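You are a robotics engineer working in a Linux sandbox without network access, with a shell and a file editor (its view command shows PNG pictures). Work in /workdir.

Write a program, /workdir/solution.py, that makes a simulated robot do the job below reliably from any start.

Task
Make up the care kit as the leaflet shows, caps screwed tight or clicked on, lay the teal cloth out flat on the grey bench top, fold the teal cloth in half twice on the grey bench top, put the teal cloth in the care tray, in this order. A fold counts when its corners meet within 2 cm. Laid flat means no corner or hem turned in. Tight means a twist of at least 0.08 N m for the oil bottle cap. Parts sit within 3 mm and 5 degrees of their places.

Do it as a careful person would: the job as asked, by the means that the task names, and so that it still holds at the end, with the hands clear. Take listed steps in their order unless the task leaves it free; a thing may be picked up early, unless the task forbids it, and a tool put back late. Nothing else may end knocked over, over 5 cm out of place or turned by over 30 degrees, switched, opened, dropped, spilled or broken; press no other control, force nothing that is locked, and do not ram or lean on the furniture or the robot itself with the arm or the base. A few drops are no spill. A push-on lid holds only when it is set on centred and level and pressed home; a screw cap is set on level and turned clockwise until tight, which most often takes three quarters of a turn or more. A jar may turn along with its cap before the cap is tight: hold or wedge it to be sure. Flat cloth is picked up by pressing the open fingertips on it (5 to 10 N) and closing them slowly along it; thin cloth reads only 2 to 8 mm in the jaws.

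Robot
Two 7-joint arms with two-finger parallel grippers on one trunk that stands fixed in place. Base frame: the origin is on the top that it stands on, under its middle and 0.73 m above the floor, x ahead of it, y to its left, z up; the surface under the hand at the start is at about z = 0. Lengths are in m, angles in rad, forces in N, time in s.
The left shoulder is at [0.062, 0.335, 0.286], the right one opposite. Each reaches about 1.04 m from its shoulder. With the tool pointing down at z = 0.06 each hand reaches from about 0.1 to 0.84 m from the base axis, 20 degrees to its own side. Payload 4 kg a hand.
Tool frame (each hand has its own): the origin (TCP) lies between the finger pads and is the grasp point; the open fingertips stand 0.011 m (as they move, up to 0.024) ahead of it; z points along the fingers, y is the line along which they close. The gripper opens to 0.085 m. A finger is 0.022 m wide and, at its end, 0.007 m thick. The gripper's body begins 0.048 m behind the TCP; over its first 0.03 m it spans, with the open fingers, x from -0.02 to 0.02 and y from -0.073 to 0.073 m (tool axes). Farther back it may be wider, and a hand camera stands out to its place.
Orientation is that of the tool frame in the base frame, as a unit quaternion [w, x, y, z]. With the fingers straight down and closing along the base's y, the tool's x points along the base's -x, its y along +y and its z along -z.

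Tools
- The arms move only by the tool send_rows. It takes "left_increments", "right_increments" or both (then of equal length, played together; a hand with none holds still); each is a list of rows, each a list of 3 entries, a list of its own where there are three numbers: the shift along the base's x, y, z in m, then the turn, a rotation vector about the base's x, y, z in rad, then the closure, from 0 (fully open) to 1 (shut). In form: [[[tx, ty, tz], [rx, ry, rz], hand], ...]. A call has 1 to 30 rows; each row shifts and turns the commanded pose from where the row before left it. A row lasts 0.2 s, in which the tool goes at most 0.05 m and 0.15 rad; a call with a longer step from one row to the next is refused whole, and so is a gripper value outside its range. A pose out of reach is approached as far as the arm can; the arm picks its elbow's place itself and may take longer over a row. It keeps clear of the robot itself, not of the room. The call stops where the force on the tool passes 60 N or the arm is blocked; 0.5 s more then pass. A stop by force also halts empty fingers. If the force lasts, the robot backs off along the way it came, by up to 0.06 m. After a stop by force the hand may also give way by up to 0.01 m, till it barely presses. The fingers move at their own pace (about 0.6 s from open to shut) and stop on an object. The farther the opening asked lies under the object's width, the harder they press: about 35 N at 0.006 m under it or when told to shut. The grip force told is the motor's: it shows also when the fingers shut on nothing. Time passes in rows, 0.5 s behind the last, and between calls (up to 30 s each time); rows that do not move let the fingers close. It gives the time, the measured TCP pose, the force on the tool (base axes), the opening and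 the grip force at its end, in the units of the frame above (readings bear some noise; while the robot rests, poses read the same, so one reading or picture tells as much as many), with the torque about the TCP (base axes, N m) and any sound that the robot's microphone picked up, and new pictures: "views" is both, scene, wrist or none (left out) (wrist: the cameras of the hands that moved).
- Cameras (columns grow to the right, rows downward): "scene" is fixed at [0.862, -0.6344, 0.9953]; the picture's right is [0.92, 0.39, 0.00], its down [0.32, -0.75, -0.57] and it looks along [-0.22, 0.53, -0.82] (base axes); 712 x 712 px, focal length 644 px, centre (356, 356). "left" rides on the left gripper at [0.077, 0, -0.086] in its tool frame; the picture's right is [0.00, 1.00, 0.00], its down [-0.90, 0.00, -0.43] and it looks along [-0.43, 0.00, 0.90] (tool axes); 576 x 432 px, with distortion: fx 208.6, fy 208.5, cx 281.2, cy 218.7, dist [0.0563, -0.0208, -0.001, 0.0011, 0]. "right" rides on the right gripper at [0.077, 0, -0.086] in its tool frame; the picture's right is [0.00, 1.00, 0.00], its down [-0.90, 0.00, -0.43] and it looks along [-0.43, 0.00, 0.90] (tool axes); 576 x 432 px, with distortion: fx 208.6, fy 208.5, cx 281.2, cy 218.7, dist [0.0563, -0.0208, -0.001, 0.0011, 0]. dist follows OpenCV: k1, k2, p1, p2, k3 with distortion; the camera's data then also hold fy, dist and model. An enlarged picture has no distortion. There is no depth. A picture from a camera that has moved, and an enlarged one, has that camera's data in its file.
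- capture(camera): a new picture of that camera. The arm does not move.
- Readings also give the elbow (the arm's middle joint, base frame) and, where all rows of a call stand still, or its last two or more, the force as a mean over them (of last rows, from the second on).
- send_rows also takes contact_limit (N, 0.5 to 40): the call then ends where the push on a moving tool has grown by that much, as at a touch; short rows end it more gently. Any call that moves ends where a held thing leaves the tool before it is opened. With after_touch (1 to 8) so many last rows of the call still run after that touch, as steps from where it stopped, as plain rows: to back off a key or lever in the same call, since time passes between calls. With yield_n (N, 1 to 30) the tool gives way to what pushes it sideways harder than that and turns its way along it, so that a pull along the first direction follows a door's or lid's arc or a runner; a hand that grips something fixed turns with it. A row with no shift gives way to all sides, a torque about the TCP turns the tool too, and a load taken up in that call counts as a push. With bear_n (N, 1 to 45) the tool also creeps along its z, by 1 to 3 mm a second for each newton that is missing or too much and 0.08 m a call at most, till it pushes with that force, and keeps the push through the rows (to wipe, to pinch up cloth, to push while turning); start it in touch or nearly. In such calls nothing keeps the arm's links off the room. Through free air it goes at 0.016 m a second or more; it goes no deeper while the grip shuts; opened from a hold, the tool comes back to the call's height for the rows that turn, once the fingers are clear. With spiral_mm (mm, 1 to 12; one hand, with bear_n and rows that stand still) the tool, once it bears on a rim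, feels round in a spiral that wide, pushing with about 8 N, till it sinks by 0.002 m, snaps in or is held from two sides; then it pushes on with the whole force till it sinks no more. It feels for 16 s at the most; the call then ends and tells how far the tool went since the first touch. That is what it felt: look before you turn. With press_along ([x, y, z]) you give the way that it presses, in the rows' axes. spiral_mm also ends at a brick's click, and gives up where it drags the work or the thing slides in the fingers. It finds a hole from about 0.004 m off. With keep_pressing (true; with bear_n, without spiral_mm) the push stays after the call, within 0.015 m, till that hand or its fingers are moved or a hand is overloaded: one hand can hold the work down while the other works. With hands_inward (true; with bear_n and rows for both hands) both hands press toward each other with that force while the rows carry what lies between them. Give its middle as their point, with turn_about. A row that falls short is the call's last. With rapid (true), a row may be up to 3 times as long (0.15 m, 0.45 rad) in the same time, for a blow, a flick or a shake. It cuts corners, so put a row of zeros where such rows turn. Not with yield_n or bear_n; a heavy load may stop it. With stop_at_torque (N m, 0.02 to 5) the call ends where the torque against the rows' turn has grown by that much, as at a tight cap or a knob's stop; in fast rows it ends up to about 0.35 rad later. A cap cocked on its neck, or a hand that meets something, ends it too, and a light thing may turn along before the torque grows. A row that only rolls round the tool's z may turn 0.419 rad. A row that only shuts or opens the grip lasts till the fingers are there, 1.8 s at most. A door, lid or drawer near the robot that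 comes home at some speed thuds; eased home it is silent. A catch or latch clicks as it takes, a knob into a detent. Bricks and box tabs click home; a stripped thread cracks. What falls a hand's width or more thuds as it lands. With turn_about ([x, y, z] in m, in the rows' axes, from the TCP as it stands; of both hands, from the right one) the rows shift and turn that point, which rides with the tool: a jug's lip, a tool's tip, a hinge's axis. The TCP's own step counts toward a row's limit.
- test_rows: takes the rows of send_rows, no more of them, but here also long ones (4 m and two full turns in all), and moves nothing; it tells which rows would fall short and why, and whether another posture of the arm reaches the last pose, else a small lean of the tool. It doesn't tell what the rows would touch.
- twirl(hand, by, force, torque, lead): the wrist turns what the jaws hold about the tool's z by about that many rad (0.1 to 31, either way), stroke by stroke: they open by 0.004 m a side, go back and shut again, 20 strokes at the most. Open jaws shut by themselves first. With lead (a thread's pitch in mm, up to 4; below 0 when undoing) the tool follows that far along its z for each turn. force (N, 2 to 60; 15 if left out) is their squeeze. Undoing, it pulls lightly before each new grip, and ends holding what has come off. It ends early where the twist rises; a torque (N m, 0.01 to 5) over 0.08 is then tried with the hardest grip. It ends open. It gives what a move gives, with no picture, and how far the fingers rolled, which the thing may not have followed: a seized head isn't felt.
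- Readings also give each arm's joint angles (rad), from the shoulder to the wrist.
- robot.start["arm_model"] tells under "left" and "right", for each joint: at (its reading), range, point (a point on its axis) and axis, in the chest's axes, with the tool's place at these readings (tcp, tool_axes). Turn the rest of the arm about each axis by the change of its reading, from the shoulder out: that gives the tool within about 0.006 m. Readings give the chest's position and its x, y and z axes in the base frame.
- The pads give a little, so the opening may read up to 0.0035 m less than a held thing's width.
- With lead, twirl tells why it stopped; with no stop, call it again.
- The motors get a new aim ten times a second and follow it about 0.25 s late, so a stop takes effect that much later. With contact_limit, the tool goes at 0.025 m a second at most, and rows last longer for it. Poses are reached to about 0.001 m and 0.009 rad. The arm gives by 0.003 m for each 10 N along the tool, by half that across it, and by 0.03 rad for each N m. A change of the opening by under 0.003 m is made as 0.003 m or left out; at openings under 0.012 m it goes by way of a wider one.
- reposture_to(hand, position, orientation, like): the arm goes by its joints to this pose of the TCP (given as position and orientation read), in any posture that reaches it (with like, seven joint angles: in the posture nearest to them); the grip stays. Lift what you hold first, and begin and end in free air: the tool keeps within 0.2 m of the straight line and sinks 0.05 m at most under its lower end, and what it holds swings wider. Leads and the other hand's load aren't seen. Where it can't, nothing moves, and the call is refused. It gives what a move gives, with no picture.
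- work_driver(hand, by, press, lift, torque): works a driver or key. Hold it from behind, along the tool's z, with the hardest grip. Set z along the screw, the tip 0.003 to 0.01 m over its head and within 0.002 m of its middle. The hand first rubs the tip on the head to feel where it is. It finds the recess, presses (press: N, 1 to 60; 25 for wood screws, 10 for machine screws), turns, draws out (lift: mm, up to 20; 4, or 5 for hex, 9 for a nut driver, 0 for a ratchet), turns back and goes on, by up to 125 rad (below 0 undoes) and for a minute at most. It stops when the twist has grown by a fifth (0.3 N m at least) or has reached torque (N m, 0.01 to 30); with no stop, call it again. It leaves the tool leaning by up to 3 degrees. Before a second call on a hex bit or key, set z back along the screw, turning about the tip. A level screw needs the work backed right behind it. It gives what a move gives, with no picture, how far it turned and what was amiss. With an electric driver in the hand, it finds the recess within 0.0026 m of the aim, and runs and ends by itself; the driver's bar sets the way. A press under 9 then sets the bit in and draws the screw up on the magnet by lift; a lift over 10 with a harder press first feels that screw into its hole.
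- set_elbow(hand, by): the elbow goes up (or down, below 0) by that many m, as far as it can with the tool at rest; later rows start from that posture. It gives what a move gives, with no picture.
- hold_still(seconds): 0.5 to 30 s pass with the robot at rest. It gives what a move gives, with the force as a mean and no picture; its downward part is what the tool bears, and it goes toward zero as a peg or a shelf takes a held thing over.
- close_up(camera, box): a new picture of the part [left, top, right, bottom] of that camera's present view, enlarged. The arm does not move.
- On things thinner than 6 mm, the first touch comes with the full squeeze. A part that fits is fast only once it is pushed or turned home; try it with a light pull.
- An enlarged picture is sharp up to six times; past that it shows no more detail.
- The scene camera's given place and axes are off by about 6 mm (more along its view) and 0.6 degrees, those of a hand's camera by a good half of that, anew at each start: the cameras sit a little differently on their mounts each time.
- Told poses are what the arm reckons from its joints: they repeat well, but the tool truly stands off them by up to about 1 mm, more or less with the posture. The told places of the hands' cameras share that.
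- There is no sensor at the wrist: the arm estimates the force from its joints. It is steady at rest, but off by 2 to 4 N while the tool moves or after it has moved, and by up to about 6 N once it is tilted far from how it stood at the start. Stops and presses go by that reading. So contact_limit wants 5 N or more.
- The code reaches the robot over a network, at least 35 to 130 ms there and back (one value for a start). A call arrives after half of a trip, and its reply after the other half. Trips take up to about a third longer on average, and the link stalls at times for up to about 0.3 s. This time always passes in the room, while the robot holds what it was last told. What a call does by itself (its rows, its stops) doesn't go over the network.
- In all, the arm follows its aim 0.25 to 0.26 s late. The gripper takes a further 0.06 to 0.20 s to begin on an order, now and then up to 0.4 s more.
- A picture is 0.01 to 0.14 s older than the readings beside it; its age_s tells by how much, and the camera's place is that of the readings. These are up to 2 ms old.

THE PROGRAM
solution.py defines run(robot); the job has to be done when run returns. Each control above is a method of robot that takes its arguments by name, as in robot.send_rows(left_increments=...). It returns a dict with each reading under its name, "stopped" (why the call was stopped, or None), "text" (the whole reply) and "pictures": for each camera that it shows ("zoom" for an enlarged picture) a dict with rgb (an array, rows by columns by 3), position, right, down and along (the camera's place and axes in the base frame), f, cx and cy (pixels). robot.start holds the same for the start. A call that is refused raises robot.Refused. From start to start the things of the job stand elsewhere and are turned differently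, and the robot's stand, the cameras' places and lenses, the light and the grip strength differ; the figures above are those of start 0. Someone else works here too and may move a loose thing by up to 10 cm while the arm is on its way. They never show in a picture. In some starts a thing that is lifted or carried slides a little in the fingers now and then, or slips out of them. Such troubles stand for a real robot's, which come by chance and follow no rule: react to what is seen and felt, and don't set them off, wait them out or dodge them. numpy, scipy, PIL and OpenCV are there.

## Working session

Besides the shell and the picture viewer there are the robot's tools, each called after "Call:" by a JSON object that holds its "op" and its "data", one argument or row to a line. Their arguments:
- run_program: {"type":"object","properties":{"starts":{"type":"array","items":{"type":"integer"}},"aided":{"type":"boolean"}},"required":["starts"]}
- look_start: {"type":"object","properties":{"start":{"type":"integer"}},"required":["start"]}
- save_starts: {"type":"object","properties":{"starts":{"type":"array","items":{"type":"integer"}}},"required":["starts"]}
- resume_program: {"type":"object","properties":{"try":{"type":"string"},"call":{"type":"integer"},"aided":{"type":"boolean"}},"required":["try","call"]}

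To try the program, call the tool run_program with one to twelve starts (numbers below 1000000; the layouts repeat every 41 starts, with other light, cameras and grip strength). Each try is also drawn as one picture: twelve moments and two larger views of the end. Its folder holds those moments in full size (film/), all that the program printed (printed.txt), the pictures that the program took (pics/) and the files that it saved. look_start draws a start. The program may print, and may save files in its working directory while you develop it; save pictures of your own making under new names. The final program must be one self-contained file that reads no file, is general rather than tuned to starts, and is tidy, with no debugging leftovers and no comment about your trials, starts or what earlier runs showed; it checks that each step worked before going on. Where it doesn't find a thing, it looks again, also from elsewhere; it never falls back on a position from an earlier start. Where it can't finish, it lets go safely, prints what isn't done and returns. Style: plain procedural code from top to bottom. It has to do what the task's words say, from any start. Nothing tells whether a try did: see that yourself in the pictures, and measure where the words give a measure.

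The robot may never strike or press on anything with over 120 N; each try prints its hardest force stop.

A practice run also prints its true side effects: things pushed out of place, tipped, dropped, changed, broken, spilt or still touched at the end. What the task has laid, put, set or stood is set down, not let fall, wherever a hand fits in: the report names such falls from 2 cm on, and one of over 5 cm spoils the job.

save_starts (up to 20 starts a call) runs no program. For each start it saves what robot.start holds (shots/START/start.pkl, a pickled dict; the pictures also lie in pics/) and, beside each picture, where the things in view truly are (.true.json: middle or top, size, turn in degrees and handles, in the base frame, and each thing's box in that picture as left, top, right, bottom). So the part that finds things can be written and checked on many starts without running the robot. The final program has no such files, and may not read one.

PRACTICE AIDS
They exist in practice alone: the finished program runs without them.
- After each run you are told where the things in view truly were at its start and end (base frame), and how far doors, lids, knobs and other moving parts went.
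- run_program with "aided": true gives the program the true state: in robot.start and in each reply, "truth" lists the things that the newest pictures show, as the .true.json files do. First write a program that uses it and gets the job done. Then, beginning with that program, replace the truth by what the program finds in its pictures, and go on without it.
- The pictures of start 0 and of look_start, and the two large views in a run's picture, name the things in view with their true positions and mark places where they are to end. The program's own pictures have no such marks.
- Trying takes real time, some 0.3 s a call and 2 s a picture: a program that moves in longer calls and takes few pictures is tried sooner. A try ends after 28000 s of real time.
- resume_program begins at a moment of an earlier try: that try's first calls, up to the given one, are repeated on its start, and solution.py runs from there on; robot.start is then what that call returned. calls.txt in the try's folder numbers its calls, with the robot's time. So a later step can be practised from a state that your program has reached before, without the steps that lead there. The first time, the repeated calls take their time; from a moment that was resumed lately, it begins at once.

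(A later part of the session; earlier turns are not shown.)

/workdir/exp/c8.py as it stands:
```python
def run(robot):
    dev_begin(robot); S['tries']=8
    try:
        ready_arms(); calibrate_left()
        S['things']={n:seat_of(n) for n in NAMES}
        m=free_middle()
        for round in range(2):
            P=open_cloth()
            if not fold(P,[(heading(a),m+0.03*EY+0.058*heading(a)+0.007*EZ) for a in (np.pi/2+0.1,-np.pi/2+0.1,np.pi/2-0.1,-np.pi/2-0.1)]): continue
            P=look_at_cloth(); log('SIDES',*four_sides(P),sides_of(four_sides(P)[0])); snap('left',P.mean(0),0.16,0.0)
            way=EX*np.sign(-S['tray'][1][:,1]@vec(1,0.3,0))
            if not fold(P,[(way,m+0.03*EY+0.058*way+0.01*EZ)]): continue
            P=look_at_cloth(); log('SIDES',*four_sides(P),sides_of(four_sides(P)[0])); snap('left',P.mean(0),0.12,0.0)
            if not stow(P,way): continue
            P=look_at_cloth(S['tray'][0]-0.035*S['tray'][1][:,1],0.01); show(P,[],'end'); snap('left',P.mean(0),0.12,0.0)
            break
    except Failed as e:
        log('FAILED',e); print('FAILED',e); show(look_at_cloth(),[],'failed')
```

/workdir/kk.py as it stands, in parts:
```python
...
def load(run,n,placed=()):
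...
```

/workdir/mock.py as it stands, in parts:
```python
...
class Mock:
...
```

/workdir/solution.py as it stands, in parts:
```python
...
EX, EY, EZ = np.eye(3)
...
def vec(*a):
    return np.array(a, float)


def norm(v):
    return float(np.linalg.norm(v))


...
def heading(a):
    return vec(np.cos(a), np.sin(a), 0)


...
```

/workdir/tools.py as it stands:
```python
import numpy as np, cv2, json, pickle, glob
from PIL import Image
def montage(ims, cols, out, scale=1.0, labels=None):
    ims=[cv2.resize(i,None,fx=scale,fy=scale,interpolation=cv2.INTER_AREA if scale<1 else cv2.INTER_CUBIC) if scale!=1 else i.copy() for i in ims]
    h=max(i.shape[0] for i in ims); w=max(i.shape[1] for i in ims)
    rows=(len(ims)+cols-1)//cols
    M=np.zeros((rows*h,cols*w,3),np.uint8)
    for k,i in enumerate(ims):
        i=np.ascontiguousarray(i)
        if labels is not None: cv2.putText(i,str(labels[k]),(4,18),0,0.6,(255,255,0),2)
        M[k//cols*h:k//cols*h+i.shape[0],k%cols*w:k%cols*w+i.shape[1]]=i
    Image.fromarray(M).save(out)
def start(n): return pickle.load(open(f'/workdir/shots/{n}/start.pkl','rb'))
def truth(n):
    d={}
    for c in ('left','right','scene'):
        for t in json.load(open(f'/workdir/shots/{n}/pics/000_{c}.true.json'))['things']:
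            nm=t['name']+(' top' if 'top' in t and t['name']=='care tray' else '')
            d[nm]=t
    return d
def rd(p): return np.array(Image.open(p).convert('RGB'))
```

```bash
cd /workdir && cat mock.py; cat plans.py; cat lg.sh; cat build.sh
```

```text
import sys,os,pickle,glob,numpy as np,runpy
from scipy.spatial.transform import Rotation as Ro
from tools import *
class Mock:
    class Refused(Exception): pass
    def __init__(s,n,pics):
        s.start=start(n); s.r={k:v for k,v in s.start.items() if k not in('pictures','arm_model')}; s.pics=pics; s.k=0; s.r['text']='chest axes\n'
    def send_rows(s,left_increments=None,right_increments=None,**o):
        for h,rows in (('left',left_increments),('right',right_increments)):
            if not rows: continue
            assert len(rows)<=30
            p=np.array(s.r[h+'_position']); w,x,y,z=s.r[h+'_orientation']; R=Ro.from_quat([x,y,z,w])
            for t,r,g in rows:
                assert np.linalg.norm(t)<=0.0501*(3 if o.get('rapid') else 1) and np.linalg.norm(r)<=0.1501*3,(t,r)
                p=p+t; R=Ro.from_rotvec(r)*R
            x,y,z,w=R.as_quat(); s.r[h+'_position']=p.tolist(); s.r[h+'_orientation']=[w,x,y,z]; s.r[h+'_finger_gap']=max(0.0019,0.085*(1-g))
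        s.r['clock']+=1; s.r['stopped']=None
        return dict(s.r)
    def capture(s,camera): return dict(s.r)
    def test_rows(s,**o): return {'text':'every row is in reach','stopped':None}
    def close_up(s,camera,box):
        f=s.pics[s.k%len(s.pics)]; s.k+=camera!='scene'; v=pickle.load(open(f,'rb'))
        pic=dict(rgb=rd(f[:-3]+'png'),position=v['told_p'],right=v['told_R'][:,0],down=v['told_R'][:,1],along=v['told_R'][:,2],f=v['f'],cx=v['cx'],cy=v['cy'])
        return dict(s.r,pictures={'zoom':pic})
if __name__=='__main__':
    pics=[os.path.abspath(f) for f in sys.argv[1:]]
    os.makedirs('tmp/mock',exist_ok=True); os.system('rm -f tmp/mock/*'); os.chdir('tmp/mock')
    runpy.run_path('/workdir/solution.py')['run'](Mock(9,pics))
import sys
from tools import *
rows=[[rd(f) for f in sorted(glob.glob(d+'/d*%s*png'%(sys.argv[3] if len(sys.argv)>3 else 'plan')))] for d in sorted(glob.glob(f'runs/{sys.argv[1]}*'),key=lambda d:int(''.join(c for c in d.split('start')[-1].split('_')[0] if c.isdigit()) or 0))]
n=min(max(map(len,rows)),9); ims=[]
for r in rows:
    for k in range(0,max(len(r),1),n): ims+=r[k:k+n]+[np.zeros((2,2,3),np.uint8)+0]*(n-len(r[k:k+n]))
ims=[i if i.shape[0]>2 else np.zeros((20,20,3),np.uint8) for i in ims]
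montage(ims,n,'tmp/m.png',float(sys.argv[2]))
#!/bin/bash
for f in /workdir/runs/$1*/log.txt; do echo "== $f"; grep "OFF\|stop\|^[A-Za-z]" $f | grep -v "changed by as much" | cut -c1-${2:-300}; done
#!/bin/bash
cd /workdir; cat src/*.py "$@" > solution.py; python3 -c "import ast;ast.parse(open('solution.py').read())"; wc -l solution.py; date
```

```bash
cd /workdir && ls runs | tr '\n' ' ' && ls runs/013_start0* | head -50; python3 - <<'E'
import pickle,glob
for f in sorted(glob.glob('/workdir/runs/013*/v*.pkl'))[:20]:
    v=pickle.load(open(f,'rb')); print(f,v['camera'],v['p'].round(2))
E
```

```text
003_start4 004_start0 005_start1 005_start16 005_start4 005_start8 006_start0 006_start11 006_start14 006_start2 006_start7 006_start9 007_start0 007_start11 007_start14 007_start2 007_start7 007_start9 008_start0 008_start11 008_start14 008_start2 008_start7 008_start9 009_start9 010_start9 011_start9 012_start9 013_start0 013_start11 013_start14 013_start2 013_start4 013_start6 013_start7 013_start9 014_start1 014_start12 014_start13 014_start16 014_start18 014_start29 014_start3 014_start7 014_start8 015_start1 015_start13 015_start18 015_start7 016_start7 017_start7 018_start1 018_start12 018_start16 018_start18 018_start29 018_start3 018_start5 018_start8 019_start1 019_start10 019_start12 019_start16 019_start29 019_start3 019_start4 019_start5 020_start0 020_start7 020_start9 calls.txt
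d001_plan.png
d002_plan.png
d004_plan.png
d006_plan.png
d008_plan.png
d010_plan.png
d011_plan.png
d012_plan.png
d013_plan.png
d016_plan.png
film
film.png
log.txt
pics
printed.txt
solution.py
v001.pkl
v001.png
v002.pkl
v002.png
v003.pkl
v003.png
v004.pkl
v004.png
v005.pkl
v005.png
v006.pkl
v006.png
v007.pkl
v007.png
v008.pkl
v008.png
v009.pkl
v009.png
v010.pkl
v010.png
v011.pkl
v011.png
v012.pkl
v012.png
v013.pkl
v013.png
v014.pkl
v014.png
v015.pkl
v015.png
v016.pkl
v016.png
/workdir/runs/013_start0/v001.pkl right [0.51 0.06 0.45]
/workdir/runs/013_start0/v002.pkl right [ 0.52 -0.05  0.45]
/workdir/runs/013_start0/v003.pkl scene [ 0.86 -0.63  1.  ]
/workdir/runs/013_start0/v004.pkl right [ 0.52 -0.05  0.45]
/workdir/runs/013_start0/v005.pkl scene [ 0.86 -0.63  1.  ]
/workdir/runs/013_start0/v006.pkl right [ 0.52 -0.05  0.45]
/workdir/runs/013_start0/v007.pkl scene [ 0.86 -0.63  1.  ]
/workdir/runs/013_start0/v008.pkl right [ 0.52 -0.05  0.45]
/workdir/runs/013_start0/v009.pkl scene [ 0.86 -0.63  1.  ]
/workdir/runs/013_start0/v010.pkl right [ 0.52 -0.05  0.45]
/workdir/runs/013_start0/v011.pkl right [ 0.53 -0.05  0.45]
/workdir/runs/013_start0/v012.pkl right [ 0.53 -0.05  0.45]
/workdir/runs/013_start0/v013.pkl right [ 0.53 -0.05  0.45]
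/workdir/runs/013_start0/v014.pkl scene [ 0.86 -0.63  1.  ]
/workdir/runs/013_start0/v015.pkl right [ 0.52 -0.05  0.45]
/workdir/runs/013_start0/v016.pkl right [ 0.52 -0.05  0.45]
/workdir/runs/013_start11/v001.pkl right [0.51 0.06 0.45]
/workdir/runs/013_start11/v002.pkl scene [ 1.18 -1.08  0.75]
/workdir/runs/013_start11/v003.pkl right [ 0.52 -0.05  0.45]
/workdir/runs/013_start11/v004.pkl scene [ 1.18 -1.08  0.75]
```

```bash
cd /workdir && ./build.sh exp/c8.py && cat > mockc.py <<'E'
import sys,os,glob,numpy as np,time
from mock import *
src=open('/workdir/solution.py').read()
os.makedirs('tmp/mock',exist_ok=True); os.system('rm -f tmp/mock/*'); os.chdir('tmp/mock')
G={}; exec(compile(src,'solution.py','exec'),G)
S=G['S']; vec=G['vec']
pics=[f for f in sorted(glob.glob('/workdir/runs/013_start9/v*.pkl')) if pickle.load(open(f,'rb'))['camera']!='scene']
robot=Mock(9,pics); G['dev_begin'](robot)
S['tray']=(vec(0.54,0.29,0),G['rot'](vec(0,0,float(sys.argv[1]) if len(sys.argv)>1 else 1.6)))
S['things']={n:G['seat_of'](n) for n in G['NAMES']}
S['left']['white']=np.array([120,120,120.])
v=G['snap']('left',vec(.5,0,0),.3,0.0); G['set_white']([v]); robot.k=0
S['tries']=6
t=time.time()
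try: G['open_cloth']()
except G['Failed'] as e: print(e)
def rect(c,a,b,yaw):
    K=[c+G['rot'](vec(0,0,yaw))@vec(x*a/2,y*b/2,0) for x,y in((1,1),(-1,1),(-1,-1),(1,-1))]
    return np.vstack([np.linspace(p,q,int(np.linalg.norm(q-p)*1000),endpoint=False) for p,q in zip(K,K[1:]+K[:1])])
m=G['free_middle'](); EX,EY,EZ=np.eye(3); heading=G['heading']
P=rect(m,.293,.293,0.05); G['smooth_out'](P)
print(G['fold'](P,[(heading(a),m+0.03*EY+0.058*heading(a)+0.007*EZ) for a in (np.pi/2+0.1,-np.pi/2+0.1,np.pi/2-0.1,-np.pi/2-0.1)]))
P=rect(m+.03*EY,.293,.148,0.05)
way=EX*np.sign(-S['tray'][1][:,1]@vec(1,0.3,0))
print(G['fold'](P,[(way,m+0.03*EY+0.058*way+0.01*EZ)]))
P=rect(m+.03*EY,.148,.148,0.05)
print(G['stow'](P,way)); print(time.time()-t)
E
for y in 1.6 0.05 -1.5; do python3 mockc.py $y; grep -v '^  ' tmp/mock/log.txt | cut -c1-200 | tail -32; done
```

```text
1690 solution.py
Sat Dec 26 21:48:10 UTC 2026
the cloth would not lie flat
True
True
True
2.1168696880340576
STROKE 0.1493 [99.0, -9.0, -195.0, 193.0] 0.1997 [-1.0, -0.0, -0.0]
GAPS (0.0019 0.0019)
SPAN 0.1847 0.33 0.33 [0.0, 0.0, 0.0] [0.0, 0.0, 0.0]
FLAT 0.034 0.4893 [0.2185, 0.2615, 0.3368, 0.0782] [0.0011, 0.0088, 0.0316, 0.0031] 0.0256
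STROKE 0.7155 [81.0, 9.0, -220.0, 63.0] 0.2503 [1.0, 0.0, 0.0]
GAPS (0.0019 0.0019)
SPAN 0.2353 0.3 0.3 [0.0, 0.0, 0.0] [0.0, 0.0, 0.0]
FLAT 0.034 0.7806 [0.26, 0.2434, 0.2917, 0.2537] [0.0432, 0.0252, 0.0129, 0.0094] 0.0319
STROKE 1.5604 [179.0, -89.0, -226.0, 227.0] 0.2223 [-1.0, -0.0, -0.0]
GAPS (0.0019 0.0019)
SPAN 0.1923 0.208 0.208 [0.0, 0.0, 0.0] [0.0, 0.0, 0.0]
FLAT 0.034 0.7805 [0.259, 0.2427, 0.2928, 0.2567] [0.0449, 0.0239, 0.0129, 0.0103] 0.0328
STROKE 1.5621 [180.0, -90.0, -225.0, 226.0] 0.2225 [-1.0, -0.0, -0.0]
GAPS (0.0019 0.0019)
SPAN 0.1925 0.208 0.208 [0.0, 0.0, 0.0] [0.0, 0.0, 0.0]
FLAT 0.034 0.9451 [0.2856, 0.2901, 0.2869, 0.2849] [0.0148, 0.0163, 0.0029, 0.0019] 0.0121
SMOOTH 0 0.0205
SMOOTH 0 0.1129
FLAT 0.018 0.2847 [0.1817, 0.1583, 0.1391, 0.1698] [0.0256, 0.0011, 0.01, 0.0038] 0.0179
GAPS (0.0019)
FLAT 0.034 0.3696 [0.234, 0.195, 0.1664, 0.1673] [0.0406, 0.0064, 0.0311, 0.0002] 0.0217
STROKE 0.5152 [84.0, 6.0, -204.0, 177.0] 0.1823 [1.0, 0.0, 0.0]
GAPS (0.0019 0.0019)
SPAN 0.1673 0.33 0.33 [0.0, 0.0, 0.0] [0.0, 0.0, 0.0]
SMOOTH 0 0.0
SMOOTH 0 0.1657
STROKE 1.1647 [183.0, 3.0, -357.0, 183.0] 0.257 [0.0998, -0.995, 0.0]
GAPS (0.0019 0.0019)
STROKE 0.41 [93.0, -3.0, -87.0, 93.0] 0.112 [1.0, 0.0, 0.0]
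GAPS (0.0019 0.0019)
STROKE 0.3954 [93.0, -1.0, -87.0, 93.0] 0.112 [0.9996, 0.0292, -0.0]
GAPS (0.0019 0.0019)
the cloth would not lie flat
True
True
True
2.1238038539886475
FLAT 0.034 0.204 [0.096, 0.246, 0.0425, 0.244] [0.0215, 0.0004, 0.0108, 0.0105] 0.0318
NOSTROKE 0
GAPS (0.0019)
FLAT 0.034 0.4895 [0.2182, 0.262, 0.3376, 0.0781] [0.0014, 0.0088, 0.0322, 0.0035] 0.0256
STROKE 1.0021 [81.0, 9.0, -72.0, 63.0] 0.2502 [1.0, 0.0, 0.0]
GAPS (0.0019 0.0019)
SPAN 0.2352 0.3 0.3 [0.0, 0.0, 0.0] [0.0, 0.0, 0.0]
FLAT 0.034 0.7803 [0.2602, 0.2438, 0.2916, 0.253] [0.043, 0.0255, 0.013, 0.0092] 0.0319
STROKE 1.559 [179.0, -89.0, -226.0, 227.0] 0.2222 [-1.0, -0.0, -0.0]
GAPS (0.0019 0.0019)
SPAN 0.1922 0.208 0.208 [0.0, 0.0, 0.0] [0.0, 0.0, 0.0]
FLAT 0.034 0.7804 [0.2582, 0.2415, 0.2931, 0.2612] [0.0472, 0.0227, 0.0134, 0.011] 0.0344
STROKE 1.5622 [180.0, -90.0, -225.0, 227.0] 0.2226 [-1.0, -0.0, -0.0]
GAPS (0.0019 0.0019)
SPAN 0.1926 0.208 0.208 [0.0, 0.0, 0.0] [0.0, 0.0, 0.0]
FLAT 0.034 0.9451 [0.287, 0.2901, 0.2861, 0.285] [0.0153, 0.0169, 0.0025, 0.0019] 0.0122
SMOOTH 0 0.0207
SMOOTH 0 0.113
FLAT 0.018 0.2845 [0.1814, 0.1583, 0.139, 0.1696] [0.0254, 0.001, 0.0097, 0.0039] 0.0177
GAPS (0.0019)
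FLAT 0.034 0.3694 [0.2339, 0.1952, 0.1666, 0.1675] [0.0409, 0.0064, 0.031, 0.0001] 0.0217
STROKE 0.6681 [84.0, 6.0, -207.0, 177.0] 0.182 [1.0, 0.0, 0.0]
GAPS (0.0019 0.0019)
SPAN 0.167 0.33 0.33 [0.0, 0.0, 0.0] [0.0, 0.0, 0.0]
SMOOTH 0 0.0
SMOOTH 0 0.1657
STROKE 1.1647 [183.0, 3.0, -357.0, 183.0] 0.257 [0.0998, -0.995, 0.0]
GAPS (0.0019 0.0019)
STROKE 0.41 [93.0, -3.0, -87.0, 93.0] 0.112 [-1.0, -0.0, -0.0]
GAPS (0.0019 0.0019)
STROKE 2.7412 [93.0, 90.0, -87.0, 93.0] 0.112 [0.05, -0.9988, -0.0]
GAPS (0.0019 0.0019)
the cloth would not lie flat
True
True
True
2.0814826488494873
STROKE 0.1493 [99.0, -9.0, -195.0, 193.0] 0.1997 [-1.0, -0.0, -0.0]
GAPS (0.0019 0.0019)
SPAN 0.1847 0.33 0.33 [0.0, 0.0, 0.0] [0.0, 0.0, 0.0]
FLAT 0.034 0.4893 [0.2185, 0.2615, 0.3368, 0.0782] [0.0011, 0.0088, 0.0316, 0.0031] 0.0256
STROKE 0.7155 [81.0, 9.0, -220.0, 63.0] 0.2503 [1.0, 0.0, 0.0]
GAPS (0.0019 0.0019)
SPAN 0.2353 0.3 0.3 [0.0, 0.0, 0.0] [0.0, 0.0, 0.0]
FLAT 0.034 0.7806 [0.26, 0.2434, 0.2917, 0.2537] [0.0432, 0.0252, 0.0129, 0.0094] 0.0319
STROKE 1.5604 [179.0, -89.0, -226.0, 227.0] 0.2223 [-1.0, -0.0, -0.0]
GAPS (0.0019 0.0019)
SPAN 0.1923 0.208 0.208 [0.0, 0.0, 0.0] [0.0, 0.0, 0.0]
FLAT 0.034 0.7805 [0.259, 0.2427, 0.2928, 0.2567] [0.0449, 0.0239, 0.0129, 0.0103] 0.0328
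STROKE 1.5621 [180.0, -90.0, -225.0, 226.0] 0.2225 [-1.0, -0.0, -0.0]
GAPS (0.0019 0.0019)
SPAN 0.1925 0.208 0.208 [0.0, 0.0, 0.0] [0.0, 0.0, 0.0]
FLAT 0.034 0.9451 [0.2856, 0.2901, 0.2869, 0.2849] [0.0148, 0.0163, 0.0029, 0.0019] 0.0121
SMOOTH 0 0.0205
SMOOTH 0 0.1129
FLAT 0.018 0.2847 [0.1817, 0.1583, 0.1391, 0.1698] [0.0256, 0.0011, 0.01, 0.0038] 0.0179
GAPS (0.0019)
FLAT 0.034 0.3696 [0.234, 0.195, 0.1664, 0.1673] [0.0406, 0.0064, 0.0311, 0.0002] 0.0217
STROKE 0.5152 [84.0, 6.0, -204.0, 177.0] 0.1823 [1.0, 0.0, 0.0]
GAPS (0.0019 0.0019)
SPAN 0.1673 0.33 0.33 [0.0, 0.0, 0.0] [0.0, 0.0, 0.0]
SMOOTH 0 0.0
SMOOTH 0 0.1657
STROKE 1.1647 [183.0, 3.0, -357.0, 183.0] 0.257 [0.0998, -0.995, 0.0]
GAPS (0.0019 0.0019)
STROKE 0.41 [93.0, -3.0, -87.0, 93.0] 0.112 [-1.0, -0.0, -0.0]
GAPS (0.0019 0.0019)
STROKE 0.4162 [93.0, 1.0, -87.0, 93.0] 0.112 [-0.9975, -0.0707, -0.0]
GAPS (0.0019 0.0019)
```

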